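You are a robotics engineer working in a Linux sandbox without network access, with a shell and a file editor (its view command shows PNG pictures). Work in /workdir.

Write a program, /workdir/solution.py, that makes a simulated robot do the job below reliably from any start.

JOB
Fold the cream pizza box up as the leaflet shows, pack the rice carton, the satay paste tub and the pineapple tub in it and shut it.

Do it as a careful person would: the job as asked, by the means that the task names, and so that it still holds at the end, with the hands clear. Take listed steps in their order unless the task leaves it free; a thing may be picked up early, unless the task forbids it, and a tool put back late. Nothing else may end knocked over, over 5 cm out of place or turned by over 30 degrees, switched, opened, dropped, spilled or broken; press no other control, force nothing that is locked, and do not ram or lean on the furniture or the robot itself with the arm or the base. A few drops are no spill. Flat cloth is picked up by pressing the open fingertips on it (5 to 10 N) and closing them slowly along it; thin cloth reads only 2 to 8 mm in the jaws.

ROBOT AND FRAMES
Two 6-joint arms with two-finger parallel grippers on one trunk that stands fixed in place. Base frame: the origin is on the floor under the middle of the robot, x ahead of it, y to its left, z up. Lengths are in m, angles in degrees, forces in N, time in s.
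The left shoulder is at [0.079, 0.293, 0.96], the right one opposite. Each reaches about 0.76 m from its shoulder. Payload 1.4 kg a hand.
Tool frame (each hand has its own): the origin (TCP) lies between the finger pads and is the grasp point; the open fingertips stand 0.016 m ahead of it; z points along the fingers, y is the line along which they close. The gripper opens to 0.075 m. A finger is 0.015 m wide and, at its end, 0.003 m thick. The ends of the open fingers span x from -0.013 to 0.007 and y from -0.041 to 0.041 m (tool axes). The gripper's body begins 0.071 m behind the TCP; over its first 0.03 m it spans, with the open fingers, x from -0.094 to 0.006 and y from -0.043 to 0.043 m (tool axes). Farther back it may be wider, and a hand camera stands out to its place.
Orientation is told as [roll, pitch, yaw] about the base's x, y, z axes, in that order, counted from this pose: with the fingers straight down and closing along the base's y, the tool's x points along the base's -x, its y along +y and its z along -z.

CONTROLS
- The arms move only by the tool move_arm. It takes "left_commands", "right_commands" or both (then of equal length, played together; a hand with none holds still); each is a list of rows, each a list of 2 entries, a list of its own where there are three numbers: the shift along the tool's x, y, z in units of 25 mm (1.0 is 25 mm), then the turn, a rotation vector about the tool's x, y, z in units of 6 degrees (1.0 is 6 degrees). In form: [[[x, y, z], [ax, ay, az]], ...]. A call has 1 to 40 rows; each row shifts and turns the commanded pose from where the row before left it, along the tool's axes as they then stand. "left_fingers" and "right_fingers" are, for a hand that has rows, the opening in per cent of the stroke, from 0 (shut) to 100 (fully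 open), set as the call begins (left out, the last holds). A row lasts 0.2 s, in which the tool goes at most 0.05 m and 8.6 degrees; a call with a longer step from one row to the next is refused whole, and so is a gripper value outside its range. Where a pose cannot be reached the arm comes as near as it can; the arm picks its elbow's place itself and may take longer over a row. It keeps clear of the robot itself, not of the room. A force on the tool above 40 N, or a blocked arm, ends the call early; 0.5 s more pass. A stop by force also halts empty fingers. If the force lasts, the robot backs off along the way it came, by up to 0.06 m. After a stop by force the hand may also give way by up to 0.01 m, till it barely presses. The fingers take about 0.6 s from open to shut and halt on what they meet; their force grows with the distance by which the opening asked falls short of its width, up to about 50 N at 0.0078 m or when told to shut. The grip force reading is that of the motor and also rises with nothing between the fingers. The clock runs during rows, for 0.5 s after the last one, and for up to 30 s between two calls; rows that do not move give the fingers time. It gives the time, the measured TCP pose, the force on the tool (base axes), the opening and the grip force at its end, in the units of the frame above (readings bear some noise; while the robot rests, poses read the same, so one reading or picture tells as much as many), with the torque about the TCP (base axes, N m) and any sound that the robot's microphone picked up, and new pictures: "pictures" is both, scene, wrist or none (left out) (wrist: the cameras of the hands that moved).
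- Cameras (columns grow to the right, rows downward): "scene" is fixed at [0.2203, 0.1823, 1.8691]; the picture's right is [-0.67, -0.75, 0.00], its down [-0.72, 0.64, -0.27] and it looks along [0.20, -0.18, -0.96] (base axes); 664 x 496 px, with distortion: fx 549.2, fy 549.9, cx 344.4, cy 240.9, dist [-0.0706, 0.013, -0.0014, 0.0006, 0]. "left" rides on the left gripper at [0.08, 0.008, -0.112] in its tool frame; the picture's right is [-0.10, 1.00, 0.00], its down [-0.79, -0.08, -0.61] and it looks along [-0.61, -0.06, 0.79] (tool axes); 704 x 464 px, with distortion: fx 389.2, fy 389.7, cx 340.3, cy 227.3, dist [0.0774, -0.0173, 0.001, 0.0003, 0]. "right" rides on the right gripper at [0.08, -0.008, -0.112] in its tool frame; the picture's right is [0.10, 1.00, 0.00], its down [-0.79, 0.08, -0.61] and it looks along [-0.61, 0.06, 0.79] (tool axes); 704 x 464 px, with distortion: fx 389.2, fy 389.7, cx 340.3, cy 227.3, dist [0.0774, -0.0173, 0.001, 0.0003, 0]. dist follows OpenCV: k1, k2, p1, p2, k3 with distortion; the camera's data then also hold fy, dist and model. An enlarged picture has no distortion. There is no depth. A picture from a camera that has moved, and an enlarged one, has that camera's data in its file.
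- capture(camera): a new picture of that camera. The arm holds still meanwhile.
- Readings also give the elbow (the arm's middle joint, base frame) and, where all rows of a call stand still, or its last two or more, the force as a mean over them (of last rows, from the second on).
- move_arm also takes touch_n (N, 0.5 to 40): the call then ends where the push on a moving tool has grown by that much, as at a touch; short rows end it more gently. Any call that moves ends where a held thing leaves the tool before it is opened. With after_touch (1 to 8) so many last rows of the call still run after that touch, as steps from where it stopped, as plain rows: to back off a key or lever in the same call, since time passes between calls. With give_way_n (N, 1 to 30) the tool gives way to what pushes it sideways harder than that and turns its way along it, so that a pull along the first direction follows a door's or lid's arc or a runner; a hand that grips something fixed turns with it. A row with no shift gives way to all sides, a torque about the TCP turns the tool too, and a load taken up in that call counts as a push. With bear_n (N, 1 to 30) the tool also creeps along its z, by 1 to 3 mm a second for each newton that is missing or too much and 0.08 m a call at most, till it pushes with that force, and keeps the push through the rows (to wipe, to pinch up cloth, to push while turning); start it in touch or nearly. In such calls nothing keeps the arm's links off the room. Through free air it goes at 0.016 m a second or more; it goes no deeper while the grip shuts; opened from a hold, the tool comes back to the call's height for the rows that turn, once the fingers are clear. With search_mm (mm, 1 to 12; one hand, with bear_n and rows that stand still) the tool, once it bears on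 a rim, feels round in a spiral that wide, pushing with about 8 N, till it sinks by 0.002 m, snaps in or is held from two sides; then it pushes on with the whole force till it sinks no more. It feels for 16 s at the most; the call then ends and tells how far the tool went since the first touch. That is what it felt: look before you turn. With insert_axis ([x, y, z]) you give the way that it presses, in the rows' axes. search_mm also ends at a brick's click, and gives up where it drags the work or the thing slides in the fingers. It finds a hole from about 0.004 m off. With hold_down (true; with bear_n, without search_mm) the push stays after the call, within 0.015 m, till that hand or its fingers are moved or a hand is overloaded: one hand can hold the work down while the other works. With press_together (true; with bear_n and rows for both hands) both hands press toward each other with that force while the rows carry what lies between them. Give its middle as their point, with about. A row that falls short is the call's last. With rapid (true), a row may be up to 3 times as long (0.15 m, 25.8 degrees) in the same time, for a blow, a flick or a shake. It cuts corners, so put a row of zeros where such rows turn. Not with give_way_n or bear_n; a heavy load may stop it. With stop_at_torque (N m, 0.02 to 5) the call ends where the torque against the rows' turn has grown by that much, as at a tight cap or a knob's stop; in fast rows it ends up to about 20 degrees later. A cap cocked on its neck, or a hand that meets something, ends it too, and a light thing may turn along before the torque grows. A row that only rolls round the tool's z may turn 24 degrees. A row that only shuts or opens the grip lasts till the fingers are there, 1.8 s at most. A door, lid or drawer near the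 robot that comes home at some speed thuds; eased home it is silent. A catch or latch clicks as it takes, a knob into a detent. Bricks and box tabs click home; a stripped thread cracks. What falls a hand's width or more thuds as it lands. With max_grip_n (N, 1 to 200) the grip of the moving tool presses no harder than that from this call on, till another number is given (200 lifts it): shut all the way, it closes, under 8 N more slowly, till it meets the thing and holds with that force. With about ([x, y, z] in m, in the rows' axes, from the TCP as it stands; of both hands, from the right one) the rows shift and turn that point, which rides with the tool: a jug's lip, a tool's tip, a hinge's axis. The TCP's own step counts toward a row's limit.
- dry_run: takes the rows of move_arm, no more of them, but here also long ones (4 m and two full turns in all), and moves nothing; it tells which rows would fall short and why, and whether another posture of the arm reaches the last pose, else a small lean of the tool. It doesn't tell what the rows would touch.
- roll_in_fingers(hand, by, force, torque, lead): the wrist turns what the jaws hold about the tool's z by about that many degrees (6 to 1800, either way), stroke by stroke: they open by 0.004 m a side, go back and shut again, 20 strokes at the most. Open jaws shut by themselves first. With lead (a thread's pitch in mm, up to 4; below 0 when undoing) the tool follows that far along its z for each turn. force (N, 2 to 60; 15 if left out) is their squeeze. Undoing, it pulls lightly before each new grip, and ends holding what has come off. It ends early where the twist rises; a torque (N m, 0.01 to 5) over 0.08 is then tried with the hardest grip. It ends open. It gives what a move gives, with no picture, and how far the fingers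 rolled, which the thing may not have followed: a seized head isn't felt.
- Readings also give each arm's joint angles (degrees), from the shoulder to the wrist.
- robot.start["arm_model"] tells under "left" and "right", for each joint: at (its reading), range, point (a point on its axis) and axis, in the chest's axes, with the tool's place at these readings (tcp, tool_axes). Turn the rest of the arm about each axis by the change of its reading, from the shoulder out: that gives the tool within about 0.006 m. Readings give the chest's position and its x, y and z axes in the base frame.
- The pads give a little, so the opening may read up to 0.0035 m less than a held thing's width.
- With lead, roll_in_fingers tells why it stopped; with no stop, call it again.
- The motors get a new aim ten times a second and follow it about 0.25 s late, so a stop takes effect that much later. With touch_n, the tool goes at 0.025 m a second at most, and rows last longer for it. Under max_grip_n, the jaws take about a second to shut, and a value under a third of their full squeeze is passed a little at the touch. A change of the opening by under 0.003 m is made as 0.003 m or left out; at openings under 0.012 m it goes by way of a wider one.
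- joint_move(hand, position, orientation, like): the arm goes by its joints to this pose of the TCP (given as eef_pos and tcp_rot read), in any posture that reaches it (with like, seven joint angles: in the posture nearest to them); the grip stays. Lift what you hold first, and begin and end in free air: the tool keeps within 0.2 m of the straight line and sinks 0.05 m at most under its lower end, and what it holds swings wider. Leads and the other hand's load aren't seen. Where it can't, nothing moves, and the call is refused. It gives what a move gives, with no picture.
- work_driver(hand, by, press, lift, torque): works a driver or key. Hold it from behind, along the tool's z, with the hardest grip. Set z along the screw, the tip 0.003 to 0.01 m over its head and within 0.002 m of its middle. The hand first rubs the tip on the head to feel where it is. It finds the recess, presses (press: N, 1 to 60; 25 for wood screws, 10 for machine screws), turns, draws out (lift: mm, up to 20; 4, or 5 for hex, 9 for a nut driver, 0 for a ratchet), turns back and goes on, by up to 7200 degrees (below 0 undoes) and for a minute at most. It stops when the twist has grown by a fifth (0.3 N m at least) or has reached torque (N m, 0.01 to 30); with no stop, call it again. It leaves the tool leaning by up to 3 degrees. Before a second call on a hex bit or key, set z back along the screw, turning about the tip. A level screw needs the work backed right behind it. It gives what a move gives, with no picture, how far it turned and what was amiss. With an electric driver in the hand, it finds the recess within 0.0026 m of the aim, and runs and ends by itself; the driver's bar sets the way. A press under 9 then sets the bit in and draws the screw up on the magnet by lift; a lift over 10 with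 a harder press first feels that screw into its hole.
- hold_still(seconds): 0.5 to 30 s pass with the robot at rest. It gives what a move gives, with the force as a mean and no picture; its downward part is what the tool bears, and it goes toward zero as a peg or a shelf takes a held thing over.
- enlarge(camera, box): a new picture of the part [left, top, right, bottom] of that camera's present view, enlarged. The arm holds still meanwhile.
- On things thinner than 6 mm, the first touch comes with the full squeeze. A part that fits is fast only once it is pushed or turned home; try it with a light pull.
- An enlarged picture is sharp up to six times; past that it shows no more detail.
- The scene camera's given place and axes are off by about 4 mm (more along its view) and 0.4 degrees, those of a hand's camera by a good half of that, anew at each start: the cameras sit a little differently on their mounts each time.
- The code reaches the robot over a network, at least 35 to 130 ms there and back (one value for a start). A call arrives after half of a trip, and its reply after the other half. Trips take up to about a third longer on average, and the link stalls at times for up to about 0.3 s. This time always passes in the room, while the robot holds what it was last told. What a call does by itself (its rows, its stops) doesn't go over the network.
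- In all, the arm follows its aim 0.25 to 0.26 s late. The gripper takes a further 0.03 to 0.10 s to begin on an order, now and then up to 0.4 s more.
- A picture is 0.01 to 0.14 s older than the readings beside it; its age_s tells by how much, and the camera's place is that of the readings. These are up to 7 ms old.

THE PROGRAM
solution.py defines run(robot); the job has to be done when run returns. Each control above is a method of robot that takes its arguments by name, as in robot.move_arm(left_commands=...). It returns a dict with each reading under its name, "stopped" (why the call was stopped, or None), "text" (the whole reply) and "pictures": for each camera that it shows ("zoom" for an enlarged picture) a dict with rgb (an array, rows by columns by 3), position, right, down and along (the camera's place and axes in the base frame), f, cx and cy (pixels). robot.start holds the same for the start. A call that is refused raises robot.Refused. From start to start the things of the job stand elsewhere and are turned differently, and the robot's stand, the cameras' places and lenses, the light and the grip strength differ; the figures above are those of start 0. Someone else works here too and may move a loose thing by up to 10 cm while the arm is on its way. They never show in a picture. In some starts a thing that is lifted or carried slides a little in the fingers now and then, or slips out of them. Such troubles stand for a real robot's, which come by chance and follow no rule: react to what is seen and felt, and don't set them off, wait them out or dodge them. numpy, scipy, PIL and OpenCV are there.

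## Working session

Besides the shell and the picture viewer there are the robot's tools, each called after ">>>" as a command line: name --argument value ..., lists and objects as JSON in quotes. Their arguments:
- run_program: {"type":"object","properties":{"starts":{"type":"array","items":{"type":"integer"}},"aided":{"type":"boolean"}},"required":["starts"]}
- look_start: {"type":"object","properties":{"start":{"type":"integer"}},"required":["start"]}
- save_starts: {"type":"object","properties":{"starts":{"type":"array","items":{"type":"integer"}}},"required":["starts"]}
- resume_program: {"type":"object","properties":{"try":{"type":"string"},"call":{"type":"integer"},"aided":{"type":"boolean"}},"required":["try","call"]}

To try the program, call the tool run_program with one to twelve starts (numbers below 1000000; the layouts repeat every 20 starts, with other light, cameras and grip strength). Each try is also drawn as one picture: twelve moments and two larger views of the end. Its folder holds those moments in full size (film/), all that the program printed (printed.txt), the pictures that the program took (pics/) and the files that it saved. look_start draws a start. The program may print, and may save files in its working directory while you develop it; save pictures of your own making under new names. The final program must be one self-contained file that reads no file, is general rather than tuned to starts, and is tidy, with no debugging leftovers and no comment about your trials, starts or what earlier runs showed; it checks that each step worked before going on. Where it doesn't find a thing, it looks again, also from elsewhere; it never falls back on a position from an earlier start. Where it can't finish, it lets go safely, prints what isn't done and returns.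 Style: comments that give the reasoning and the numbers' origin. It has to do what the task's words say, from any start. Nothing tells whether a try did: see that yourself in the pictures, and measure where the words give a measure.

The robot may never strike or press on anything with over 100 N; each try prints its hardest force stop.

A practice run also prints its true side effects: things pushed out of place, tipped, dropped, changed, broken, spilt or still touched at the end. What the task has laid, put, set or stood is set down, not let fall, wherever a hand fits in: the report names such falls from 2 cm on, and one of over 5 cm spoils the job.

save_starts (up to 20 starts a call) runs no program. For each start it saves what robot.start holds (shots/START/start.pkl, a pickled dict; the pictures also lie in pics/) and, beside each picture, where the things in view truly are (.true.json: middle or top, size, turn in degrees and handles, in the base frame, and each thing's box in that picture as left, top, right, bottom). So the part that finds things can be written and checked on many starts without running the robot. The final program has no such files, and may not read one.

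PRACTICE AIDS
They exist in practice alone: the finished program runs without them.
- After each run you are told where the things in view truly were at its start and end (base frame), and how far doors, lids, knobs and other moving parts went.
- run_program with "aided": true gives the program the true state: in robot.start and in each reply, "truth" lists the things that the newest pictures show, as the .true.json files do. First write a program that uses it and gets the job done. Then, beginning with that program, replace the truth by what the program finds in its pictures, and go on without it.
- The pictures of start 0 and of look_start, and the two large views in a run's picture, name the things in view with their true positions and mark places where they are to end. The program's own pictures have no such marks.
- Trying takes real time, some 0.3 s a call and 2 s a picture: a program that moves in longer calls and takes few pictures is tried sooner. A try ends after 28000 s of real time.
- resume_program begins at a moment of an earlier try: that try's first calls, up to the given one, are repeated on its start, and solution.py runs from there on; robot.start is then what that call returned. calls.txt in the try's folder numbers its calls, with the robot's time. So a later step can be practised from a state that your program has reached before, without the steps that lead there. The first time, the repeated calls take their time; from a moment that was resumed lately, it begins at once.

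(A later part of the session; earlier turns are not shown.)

```bash
cd /workdir; cat src/i_ways.py src/j_tray.py src/k_place.py
```

```text
# ------------------------------------------------------------------------------------ choosing hands and postures
# Each step says where a fingertip has to go and how hard it has to push. Which hand does it, and how that hand is
# turned, is chosen among some thousand candidates, since two hands at one small box leave little room.

def upright_hands(frame, leans, towards, spins, places=(0,)):
    """Tool axes with the camera's side toward spin, leaned toward a direction; with the lean and place of each."""
    lean, toward, spin, place = grid(leans, towards, spins, places)
    keep = (lean > 0) | (toward == towards[0])
    lean, toward, spin, place = lean[keep], toward[keep] + frame.place[2], spin[keep] + frame.place[2], place[keep]
    return turn(heading(toward + 90), lean) @ axes(-UP, heading(spin)), lean, place.astype(int)


class Pads:
    """Candidate postures in which one finger's pad faces along the level direction d.

    tilt: how far the fingers point along d; lean: how far the hand leans aside, camera low; place: a free number.
    """

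    def __init__(self, d, opening, tilts, leans, places=(0,), sides=(-1, 1)):
        self.tilt, self.lean, side, self.place = grid(tilts, leans, sides, places)
        z, x = d * col(sind(self.tilt)) - UP * col(cosd(self.tilt)), col(side) * np.cross(UP, d)
        c, s = col(cosd(self.lean)), col(sind(self.lean))
        self.R = axes(z * c - x * s, x * c + z * s)
        self.tip = np.c_[0.005 * np.sign(self.lean), -np.sign(self.R[:, :, 1] @ d) * opening / 2, 0.015 + 0 * side]


class Way:
    """One arm's part in a step: it comes through the air to hover, works through the aims and ends at exit."""

    def __init__(self, arm, opening, aims, cost):
        self.arm, self.opening, self.cost = arm, opening, cost
        self.hover, *self.aims, self.exit = aims


class Ways:
    """Of the candidates (first axis) for leading the tool point tip through points (second axis), those that the arm
    can go, cheapest first.

    It begins at enter from the first point, and ends at leave[1] from point number leave[0]. card: points of the
    box that the hand has to keep clear of, except within spare of the tip. but: an item that it may touch.
    """

    def __init__(self, arm, room, R, tip, points, forces, cost, opening=0.0, enter=0.03 * UP, leave=(0, 0.03 * UP),
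                 card=NO_LOAD, spare=0.0, clear=0.003, but=None):
        shape = len(R), points.shape[-2], 3
        rows = np.r_[0, :shape[1], leave[0]]
        R = np.broadcast_to(R if R.ndim == 4 else R[:, None], shape + (3,))[:, rows]
        tip, points, forces = (np.broadcast_to(v, shape)[:, rows] for v in (tip[..., None, :], points, forces))
        points[:, 0] += enter
        points[:, -1] += leave[1]
        forces[:, [0, -1]] = 0
        p = points - apply(R, tip)
        q, margin = ik(arm.side, p, R)
        low = (p[..., 2:] + R[..., 2, :] @ HAND_CORNERS.T).min((1, 2)) - TABLE
        i = np.flatnonzero((margin.min(1) > 5) & (low > 0.012))
        posture = Posture(arm.side, q[i])
        pushed = q[i] + posture.pull(forces[i], tip[i])
        beyond = Posture(arm.side, pushed)
        margin = np.minimum(margin[i], np.minimum(pushed - Q_MIN, Q_MAX - pushed).min(-1) + 3).min(1)
        offset = norm(beyond.p - p[i]).max(1)       # move_arm takes a command 0.11 m ahead of the arm for a blockage
        bodies = np.stack([posture.capsules(opening), beyond.capsules(opening)], 1)
        cost = (cost + np.zeros(len(p)))[i] + 0.3 * np.maximum(15 - margin, 0) + 30 * offset
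        k = np.flatnonzero((margin > 5) & (offset < 0.108) & (trunk_gap(bodies).min((1, 2)) > 0))
        k = k[np.argsort(cost[k])][:1200]
        k = k[(room.gap(beads(bodies[k, 0]), but) - BEAD_RADIUS).min((1, 2)) > 0.004]
        for part in np.array_split(card[np.argsort(-card[:, 2])], len(card) // 150 + 1):
            for j in range(1, shape[1] + 1):
                at = i[k], j
                k = k[hand_gap(p[at], R[at], opening, part, tip[at], spare) > clear]
        self.arm, self.opening, self.cost, self.bodies = arm, opening, cost[k], bodies[k]
        self.poses = [v[i[k]] for v in (p, R, forces, tip)]

    def __getitem__(self, k):
        return Way(self.arm, self.opening, [Aim(*v) for v in zip(*(v[k] for v in self.poses))], self.cost[k])


def pair(options, together=False):
    """The cheapest two ways, one for each arm, that keep apart: by 12 mm if possible.

    The second arm stands at its one aim while the first works, unless they move together.
    """
    best, found = 40, None
    for first, second in options:
        last = first.bodies.shape[2] - 1
        rows = sorted(range(last + 1), key=lambda j: j not in (last - 1, last // 2))
        checks = [(kind, j, j if together else 1) for j in rows for kind in (0, 1)] + [(0, last, -1)]
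        for w, own in enumerate(first.cost[:20]):
            left, gap = np.arange(len(second.cost)), np.ones(len(second.cost))
            for kind, j, k in checks + [(None,) * 3]:
                cost = own + second.cost[left] + 1000 * np.maximum(0.012 - gap, 0)
                keep = (cost < best) & (gap > 0.002)
                left, gap, cost = left[keep], gap[keep], cost[keep]
                if not len(left):
                    break
                if kind is None:
                    best, found = cost.min(), (first[w], second[left[cost.argmin()]])
                    found[0].cost = best
                else:
                    gap = np.minimum(gap, arms_gap(second.bodies[left, kind, k], first.bodies[w, kind, j]))
    if not found:
        raise NoWay('the two hands find no room')
    return found


def cheapest(*options):
    options = [ways for ways in options if len(ways.cost)]
    if not options:
        raise NoWay('no posture reaches')
    return min(options, key=lambda ways: ways.cost[0])[0]


def holds(arm, room, frame, spots, force, card, leans=(0, 15, 30, 45)):
    """Ways to hold the box down with shut fingertips at one of the spots: x, y (mm) and a cost."""
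    R, lean, place = upright_hands(frame, leans, range(0, 360, 45), range(0, 360, 30), range(len(spots)))
    x, y, cost = A(spots, float)[place].T
    return Ways(arm, room, R, TIP, frame.at(np.c_[x, y, CARD + 0 * x])[:, None], force, cost + 0.02 * lean,
                card=thinned(card[card[:, 2] > TABLE + 0.005], 0.006), clear=0.005)


@contextmanager
def held_down(bench, hold):
    """One hand presses the box on the table for as long as the other works."""
    arm, aim = hold.arm, hold.aims[0]
    bench.go(arm, hold.hover, 0.0)
    bench.confirm(arm)
    arm.move(aim.off(0.008 * UP))
    arm.settle()
    arm.move(aim.off(), aim.off(force=-5 * UP), step=0.004)
    arm.move(aim, step=0.01)
    with bench.staying(arm):
        yield
    arm.move(aim.off(force=-2 * UP), hold.exit, step=0.012)


def catch_edge(bench, way, out, flat):
    """Sets a fingertip down beside a cut edge, on the table if the card lies flat, and brings its pad to bear on it."""
    arm, aim, down = way.arm, way.aims[0], -2.0 * UP * flat
    bench.go(arm, way.hover, way.opening)
    arm.move(aim.off(BESIDE * out + 0.008 * UP))
    arm.settle()
    arm.move(aim.off(BESIDE * out), aim.off(BESIDE * out, down), step=0.003)
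    arm.move(aim.off(force=aim.force + down), step=0.004)


def ease_back(way, to, out):
    """Lets the card spring back slowly as far as aim number to, and leaves it sideways."""
    aims = [aim.off(force=aim.force / 2) for aim in way.aims[:to:-1]]
    way.arm.move(*aims, way.aims[to].off(AWAY * out), way.exit, step=0.02)


BESIDE, AWAY = 0.009, 0.018     # m from an edge at which a finger comes down and goes up: over twice the aiming error
LEANS = (0, 15, 30, 42)


# ------------------------------------------------------------------------------------------------ folding the tray
# A crease keeps about 0.58 of what it has been bent beyond 14 degrees. The long ones take about 0.25 N m, an ear's
# 0.07 N m; the forces below are these over the lever, plus what keeps a pad from slipping (friction about 1).

def plan_tip(bench, box, s):
    """A flat side is too short to be lifted by its edge against its crease. So it is held down instead, and the whole
    blank is swung up about that crease by the opposite edge, at five times the lever."""
    frame, far, rise = box.frame, 'side' + MARK[-s], A([0, 3, 6, 10, 15, 21, 28, 35, 42, 50])
    d, pivot, swing = s * frame.ex, frame.at(s * 81.5, 0, 1.5), turn(s * frame.ey, rise)
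    rest = box.cloud(apart_from('side' + MARK[s])) - pivot
    card = np.vstack([pivot + rest @ turn(s * frame.ey, a).T for a in (25, 58)])
    pads = Pads(d, 0.06, (8, 14), LEANS, (-70, -30, 15, 60))
    edge = box.at(far, np.c_[-s * 126.3 + 0 * pads.place, pads.place, 1 + 0 * pads.place])
    points = pivot + apply(swing, (edge - pivot)[:, None]) - UP * np.clip(0.0448 * sind(box[far]), 0, 0.01)
    forces = apply(swing, d * col(np.interp(rise, (20, 50), (7, 4))) + UP * col(np.minimum(2, rise / 5)))
    cost = 0.05 * abs(pads.tilt - 14) + 0.03 * pads.lean + 0.015 * abs(pads.place - 20)
    spots = [(s * 94, y, 0.02 * abs(y - 30)) for y in (-60, -30, 0, 30, 60)]
    return pair((Ways(arm, bench.room, pads.R, pads.tip, points, forces, cost, 0.06, 0.03 * UP - BESIDE * d,
                      (3, 0.04 * UP - AWAY * d)), holds(arm.other, bench.room, frame, spots, -20 * UP, card))
                for arm in bench.arms)


def tip_blank(bench, s):
    way, hold = planned(bench, plan_tip, s)
    out, side = -s * bench.box.frame.ex, 'side' + MARK[s]
    with held_down(bench, hold):
        catch_edge(bench, way, out, bench.box['side' + MARK[-s]] < 5)
        way.arm.move(*way.aims[1:], step=0.01, rest=5)
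        ease_back(way, 3, out)
    bench.look({side: (0, 21, 45)})


def plan_side(bench, box, s):
    """A pad takes the side's edge from outside, then its face, and lays it nearly flat on the base."""
    frame, side, out = box.frame, 'side' + MARK[s], s * box.frame.ex
    angles = np.r_[np.arange(box[side], 171, 12), 176]
    along, normal = out * col(cosd(angles)) + UP * col(sind(angles)), UP * col(cosd(angles)) - out * col(sind(angles))
    edge = 44.8 * along - 1.5 * normal - (UP + sind(8) * out) * col(np.interp(angles, (60, 90), (16, 9)))
    face = col(np.interp(angles, (90, 130, 176), (36, 38, 36))) * along - 2.5 * normal
    path = edge + (face - edge) * col(np.clip((angles - 78) / 12, 0, 1))
    path[:, 2] = np.maximum(path[:, 2], 0.5)
    forces = col(np.interp(angles, (60, 100), (6, 7.5))) * normal - col(np.interp(angles, (20, 60), (4, 0))) * along
    others = box.raised(apart_from(side))
    card = np.vstack([others] + [box.bent({side: a}).cloud(family(side)) for a in (90, 115, 140, 170)])
    options, sprung = [], int(np.searchsorted(angles, 88))
    for arm in bench.arms:      # each hand keeps to its own end of the box
        pads = Pads(-out, 0.045, (4, 8, 12), LEANS, (20, 45, 65))
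        points = frame.at(s * 81.5, 0, 1.5) + (path + (arm.side * col(pads.place) * frame.ey)[:, None]) / 1000
        cost = 0.1 * abs(pads.tilt - 8) + 0.02 * pads.lean + 0.02 * pads.place
        spots = [(s * x, -arm.side * y, 0.03 * y + 0.04 * (15 - x)) for x in (15, -10) for y in (15, 40, 65)]
        options.append((Ways(arm, bench.room, pads.R, pads.tip, points, forces, cost, 0.045, 0.03 * UP + 0.012 * out,
                             (sprung, 0.04 * UP + AWAY * out), others, 0.014, 0.002),
                        holds(arm.other, bench.room, frame, spots, 4 * out - 22 * UP, card)))
    return *pair(options), sprung


def raise_side(bench, s):
    way, hold, sprung = planned(bench, plan_side, s)
    arm, first, out = way.arm, way.aims[0], s * bench.box.frame.ex
    with held_down(bench, hold):
        bench.go(arm, way.hover, way.opening)
        arm.move(first.off(0.012 * out))
        arm.settle()
        arm.move(first.off(force=-4 * out), step=0.005)
        arm.lead(way.aims)
        arm.move(way.aims[-1].off(force=-14 * UP), step=0.01, rest=5)
        arm.move(*[aim.off() for aim in way.aims[:sprung:-1]], way.aims[sprung].off(AWAY * out), way.exit, step=0.012)
    # Pressed on the front and back walls, the ears have been bent outward.
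    bench.look({'side' + MARK[s]: (5, 83, 110)}, *({end + ' ear' + MARK[s]: (-50, -31, 10)} for end in ('front', 'back')))


# The shut fingers' edges, as points about the tip (mm): whichever of them leads is what meets a panel.
FINGER_EDGES = np.vstack([np.linspace((x, s * y, 0), (far, s * wide, back), 34) for s in (-1, 1) for x, y, far, wide, back in
                          ((6, 3, 7, 25, -68), (-6, 3, -94, 20, -51), (0, 3, -30, 25, -68), (-6, 0, -94, 0, -51))])


def plan_ear(bench, box, ear):
    """Shut fingertips sweep the ear round from outside, low down, so that they do not tip the side outward."""
    frame, s, end = box.frame, 1 if ear[-1] == '+' else -1, 1 if 'back' in ear else -1
    angles = steps(min(box[ear], 60) - 16, 156, 20)
    R, lean, follow = upright_hands(frame, (0, 12, 24, 36), range(0, 360, 30), range(0, 360, 20), range(4))
    R = turn(UP, s * end * 0.3 * np.outer(follow, angles - 70)) @ R[:, None]
    reachable = [ik(arm.side, frame.at(s * 60, end * 80, 35), R[:, [0, -1]])[1].min(1) > -15 for arm in bench.arms]
    R, lean, follow = (v[np.any(reachable, 0)] for v in (R, lean, follow))
    spot, swept = A([s * 95, end * 124, 0]), box.bent({ear: angles})
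    panel_axes = swept.placed(ear)[0]
    edges = (FINGER_EDGES @ np.swapaxes(np.swapaxes(panel_axes, 1, 2) @ R, -1, -2) + spot).astype(np.float32)
    leading = np.where(PANELS[ear].depth(edges) > 0, edges[..., 2], -99).argmax(-1)
    contact = np.take_along_axis(edges, leading[..., None, None], 2)[:, :, 0]
    points = swept.at(ear, spot) - contact[..., 2:] * panel_axes[..., 2] / 1000
    lever = abs(contact[..., 1]) - 83.5
    tipping = (abs(contact[..., 0]) - 81.5) / np.maximum(lever, 1) * cosd(angles)   # torque on the side per that on the ear
    cost = 6 * np.maximum(tipping.max(1) - 0.35, 0) + 1.5 * np.maximum(-tipping.min(1) - 0.35, 0) + \
        0.1 * contact[..., 2].mean(1) + 0.01 * lean + 0.15 * follow
    keep, sprung = (lever.min(1) > 18) & (cost < 9), int(np.searchsorted(angles, 58))
    others = box.raised(apart_from(ear))
    card = np.vstack([others] + [box.bent({ear: a}).cloud([ear]) for a in (60, 110, 150)])
    spots = [(x, -end * y, 0.005 * abs(y - 50) + 0.01 * abs(x)) for x in (-35, 0, 35) for y in (15, 50, 108)]
    return *pair((Ways(arm, bench.room, R[keep], TIP, points[keep], 1.5 * panel_axes[..., 2], cost[keep], 0.0, 0.05 * UP,
                       (sprung, 0.05 * UP), others), holds(arm.other, bench.room, frame, spots, -12 * UP, card, (0, 20, 40)))
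                 for arm in bench.arms), sprung


def fold_ear(bench, ear):
    way, hold, sprung = planned(bench, plan_ear, ear)
    arm, side = way.arm, PANELS[ear].parent
    with held_down(bench, hold):
        bench.go(arm, way.hover, 0.0)
        arm.move(way.aims[0].off())
        arm.settle(1)
        arm.lead(way.aims[1:], tries=2)
        bench.rig.wait(5)       # the crease gives a little more while it is held
        arm.move(*[aim.off() for aim in way.aims[sprung:][::-1]], way.exit, step=0.02)
    bench.look({side: (bench.box[side] - 25, bench.box[side] - 4, bench.box[side] + 8), ear: (-45, 88, 115)})


def plan_front(bench, box):
    """The front is lifted by the side edge of its far end: a pad pushing toward the crease would buckle the strip."""
    frame, options = box.frame, []
    angles = np.r_[box['front'] + A([0, 2, 4, 7, 11, 16]), steps(box['front'] + 22, 80, 7)]
    gained = np.minimum(angles - angles[0], 14)     # the strip's two short creases give while the load builds up
    lifted = box.bent({'front': angles, 'top': box['top'] + 0.47 * gained, 'inner': box['inner'] + 0.39 * gained})
    card = np.vstack([box.raised(), box.bent({'front': 80}).cloud(family('front'))])
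    spots = [(x, y, 0.03 * abs(y + 30) + 0.01 * abs(x)) for x in (-35, 0, 35) for y in (-45, -25, -5, 20)]
    sprung, out = int(np.searchsorted(angles, 33)), -frame.ex
    pads = Pads(-out, 0.07, (8, 13), LEANS)
    forces = -5 * out + (frame.ey * col(sind(angles)) + UP * col(cosd(angles))) * col(np.minimum(3.1, gained / 4))
    for arm in bench.arms:
        options.append((Ways(arm, bench.room, pads.R, pads.tip, lifted.at('inner', (-76.5, -172, 1)), forces,
                             0.05 * abs(pads.tilt - 13) + 0.03 * pads.lean, 0.07, 0.03 * UP + BESIDE * out,
                             (sprung, 0.04 * UP + AWAY * out), box.raised(apart_from('front')), 0.014, 0.002),
                        holds(arm.other, bench.room, frame, spots, 3 * out - 20 * UP, card)))
    return *pair(options), sprung


def lift_front(bench):
    way, hold, sprung = planned(bench, plan_front)
    out = -bench.box.frame.ex
    with held_down(bench, hold):
        catch_edge(bench, way, out, bench.box['front'] < 3)
        way.arm.move(*way.aims[1:], step=0.008, rest=20)
        ease_back(way, sprung, out)
    bench.look({'front': (0, 41, 70), 'top': (-5, 0, 10)})


# y and z (mm) of the fingertip that rolls the inner wall over the ears, and its push along y and z (N).
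ROLL = A([(-165, 50, 0, 0), (-140, 72, 2, 2), (-112, 84, 3, 1), (-88, 86, 3, 0), (-74, 82, 5, -2), (-62, 72, 4, -5),
          (-55, 65, 3, -6), (-61, 62, 0, -6), (-58, 53, 0, -9), (-57, 44, 0, -11), (-57, 34, 0, -9), (-58, 24, 0, -7),
          (-59, 18, 0, -6)], float)


def plan_roll(bench, box):
    """One finger pushes the front wall up and the inner wall over and down; the other is then outside the wall."""
    frame, pads = box.frame, Pads(box.frame.ey, 0.035, (0, 6), (-25, -12, 0, 12, 25), (-40, -10, 20))
    points = frame.at(np.c_[0 * ROLL[:, 0], ROLL[:, :2]]) + (col(pads.place) * frame.ex)[:, None] / 1000
    cost = 0.2 * pads.tilt + 0.08 * abs(pads.lean) + 0.03 * abs(pads.place + 10)
    card = np.vstack([box.raised(), box.bent({'front': 90, 'top': 0, 'inner': 0}).cloud(family('front'))])
    spots = [(x, y, 0.01 * abs(y - 20) + 0.01 * abs(x)) for x in (-35, 0, 35) for y in (-5, 20, 45)]
    walls = box.raised(['side-', 'side+', 'back ear-', 'back ear+'])
    return pair((Ways(arm, bench.room, pads.R, pads.tip * [1, -1, 1], points, ROLL[:, 2:] @ [frame.ey, UP], cost, 0.035,
                      -0.02 * frame.ey, (-1, 0.07 * UP - 0.008 * frame.ey), walls, 0.014, 0.006),
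                 holds(arm.other, bench.room, frame, spots, -2 * frame.ey - 14 * UP, card)) for arm in bench.arms)


def roll_front(bench):
    way, hold = planned(bench, plan_roll)
    arm, frame, clicks = way.arm, bench.box.frame, bench.rig.clicks
    with held_down(bench, hold):
        bench.go(arm, way.hover, way.opening)
        arm.move(way.aims[0])
        arm.settle()
        arm.lead(way.aims[1:], tries=2, most=18)
        last, arm.trim = way.aims[-1], np.zeros(6)
        pinch = Aim(last.p + 0.003 * UP - frame.ey * (82 + frame.local(last.p)[1]) / 1000, last.R)
        arm.grip(0.024, Aim(pinch.p + 0.006 * frame.ey, last.R, -8 * UP, last.tip))
        arm.move(pinch.off(0.006 * frame.ey), rest=1)
        arm.grip(0.0, pinch, max_grip_n=30)
        # Pinched, the inner wall stands with its tabs on the base. Under a push from above and an easing grip it
        # creeps till they find their slots.
        for push, squeezes in ((16, (18, 13, 10, 7, 4)), (22, (30, 18, 13, 10, 7, 4))):
            for squeeze in squeezes:
                arm.grip(0.0, pinch.off(force=-push * UP), 5, max_grip_n=squeeze)
            if bench.rig.clicks > clicks:
                break
        arm.grip(0.03, pinch, max_grip_n=200)
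        arm.move(pinch.off(0.05 * UP))
        if bench.rig.clicks > clicks:       # a fingertip on the wall's top seats it fully
            top = Aim.at(frame.at(frame.local(pinch.point)[0], -83, WALL + CARD), pinch.R)
            arm.grip(0.0, top.off(0.015 * UP))
            arm.settle(1)
            arm.move(top, top.off(force=-18 * UP), step=0.008, rest=3)
            arm.move(top.off(0.04 * UP), step=0.015)
    if bench.rig.clicks > clicks:
        bench.box = bench.box.bent(TRAY)
        bench.look({'front': (40, 90, 95)})
    else:
        bench.look({'front': (0, 55, 95), 'top': (0, 55, 100), 'inner': (0, 35, 100)})


TRAY = dict.fromkeys(family('front') + family('side-') + family('side+'), 90.0)


# ------------------------------------------------------------------------------------------------- moving the box

def between(start, goal, step=0.012):
    count = int(max(norm(goal.place[:2] - start.place[:2]) / step, abs(goal.place - start.place)[2:].max() / 3)) + 2
    return [Frame(*place) for place in np.linspace(start.place, goal.place, count)]


def fits(bench, box, spare=0.012):
    """Whether the box lies clear of all else, and so far on the table that its near side can be pressed down."""
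    return bench.room.inside(box.frame.origin) > 0.094 + spare and bench.room.box_gap(box) > spare


def sweeps_clear(bench, box, goal):
    least = min(0.008, bench.room.box_gap(box) - 0.002)
    return all(bench.room.box_gap(box.put(frame)) > least for frame in between(box.frame, goal, 0.02))


def places(bench, box, yaws, tilt=0.0, near=0.3, spare=0.012):
    """Frames where the box fits, with their cost, cheapest first: both arms do best midway between their shoulders,
    0.32 m ahead of them. near weighs the distance from where the box is; the first of the yaws is preferred."""
    x, y, k = grid(np.arange(0.32, 0.5, 0.01), np.arange(-0.02, 0.3, 0.0125), range(len(yaws)))
    cost = 100 * (np.hypot(x - 0.385, 0.6 * (y - 0.05)) + near * norm(np.c_[x, y] - box.frame.place[:2])) + 0.8 * k
    for i in np.argsort(cost):
        frame = Frame(x[i], y[i], yaws[int(k[i])], tilt)
        if bench.room.inside(frame.origin) > 0.094 + spare and fits(bench, box.put(frame), spare):
            yield frame, cost[i]


def best_place(bench, box, plan, candidates, most, enough):
    """Of up to most places, unlike each other, the one where plan comes cheapest. Stops when enough of them do."""
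    tried, good = [], []
    for frame, cost in candidates:
        if all(abs((frame.place - other.place) / [0.025, 0.03, 6, 1]).max() > 1 for other in tried):
            tried.append(frame)
            try:
                good.append((plan(bench, box.put(frame))[0].cost + 0.5 * cost, len(tried), frame))
            except NoWay:
                pass
            if len(tried) == most or len(good) == enough:
                break
    if not good:
        raise NoWay('there is no place on the table where the arms can do it')
    return min(good)[2]


FLAT_YAWS = (-4, -11, 3)    # with the lid toward the left arm and the front toward the right one


def planned(bench, plan, *args):
    """The plan for a step on the blank, which is first slid to a better place if the arms cannot do it here."""
    if fits(bench, bench.box, 0.003):
        try:
            return plan(bench, bench.box, *args)
        except NoWay:
            pass
    bring(bench, best_place(bench, bench.box, lambda *at: plan(*at, *args), places(bench, bench.box, FLAT_YAWS), 20, 3))
    return plan(bench, bench.box, *args)


def drags(arm, bench, frames, spots):
    """Ways to drag the blank with a fingertip. Card slides on the table at half the friction that a pad has on it."""
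    R, lean, place = upright_hands(frames[0], (0, 20, 40), range(0, 360, 45), range(0, 360, 45), range(len(spots)))
    points = A([frame.at(np.c_[spots, [CARD] * len(spots)]) for frame in frames]).swapaxes(0, 1)[place]
    keep = hand_gap(points[:, 0] - R @ TIP, R, 0.0, bench.box.raised()) > 0.01
    travel = np.gradient(points, axis=1)
    forces = 3.7 * travel / col(norm(travel) + 2e-4) - 7 * UP
    on_table = bench.room.inside(points).min(1) > 0.015
    keep, cost = keep & on_table, 0.03 * lean + 0.5 * place
    return Ways(arm, bench.room, R[keep], TIP, points[keep], forces[keep], cost[keep], leave=(-1, 0.03 * UP))


def plan_slide(bench, goal):
    """One finger only shifts the blank; to turn it takes one on the lid and one at the front."""
    frames = between(bench.box.frame, goal)
    if goal.place[2] == bench.box.frame.place[2]:
        return [cheapest(*(drags(arm, bench, frames, [(0, 0), (-45, 45), (-45, -45)]) for arm in bench.arms))]
    front = [(0, -110), (-45, -110)] if bench.box['front'] < 3 else []
    return pair([(drags(bench.left, bench, frames, [(0, 215), (0, 160), (-45, 160)]),
                  drags(bench.right, bench, frames, front + [(0, -30), (-35, -30)]))], together=True)


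def slide(bench, goal):
    """Slides the blank to the goal, or to a stopover from where that can be done."""
    box, here = bench.box, bench.box.frame.place
    goal = Frame(*goal.place[:2], here[2]) if abs(goal.place[2] - here[2]) < 3.5 else goal
    offsets = np.stack(grid(*[np.arange(-0.06, 0.16, 0.02)] * 2), -1)
    stopovers = [Frame(*goal.place[:2] + d, yaw) for d in offsets[np.argsort(norm(offsets))]
                 for yaw in {here[2], goal.place[2]} if norm(goal.place[:2] + d - here[:2]) > 0.025 or yaw != here[2]]
    for leg in [goal] + stopovers:
        if bench.room.inside(leg.origin) > 0.05 and bench.room.box_gap(box.put(leg)) > 0.008 and \
                sweeps_clear(bench, box, leg) and sweeps_clear(bench, box.put(leg), goal):
            try:
                ways = plan_slide(bench, leg)
                break
            except NoWay:
                continue
    else:
        raise NoWay('the blank cannot be slid to where the arms can work on it')
    for way in ways:
        bench.go(way.arm, way.hover, 0.0)
        way.arm.busy = True
    bench.confirm(ways[0].arm)
    for way in ways:
        way.arm.move(way.aims[0].off(0.008 * UP))
        way.arm.settle(1)
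    bench.rig.move({w.arm: [w.aims[0].off(), w.aims[0].off(force=-7 * UP)] for w in ways}, {}, 0.004)
    bench.rig.move({w.arm: w.aims for w in ways}, {}, 0.049)
    for way in ways:
        way.arm.lead(way.aims[-1:])
        way.arm.busy = False
    bench.box = box.put(leg)
    bench.rig.move({w.arm: [w.aims[-1].off(force=-4 * UP), w.aims[-1].off(), w.exit] for w in ways}, {}, 0.012)
    bench.look()


def bring(bench, goal):
    for attempt in range(5):
        off = abs(bench.box.frame.place - goal.place)
        if norm(off[:2]) < 0.008 + 0.004 * attempt and off[2] < 3.5 + attempt and fits(bench, bench.box, 0.004):
            return
        slide(bench, goal)
```

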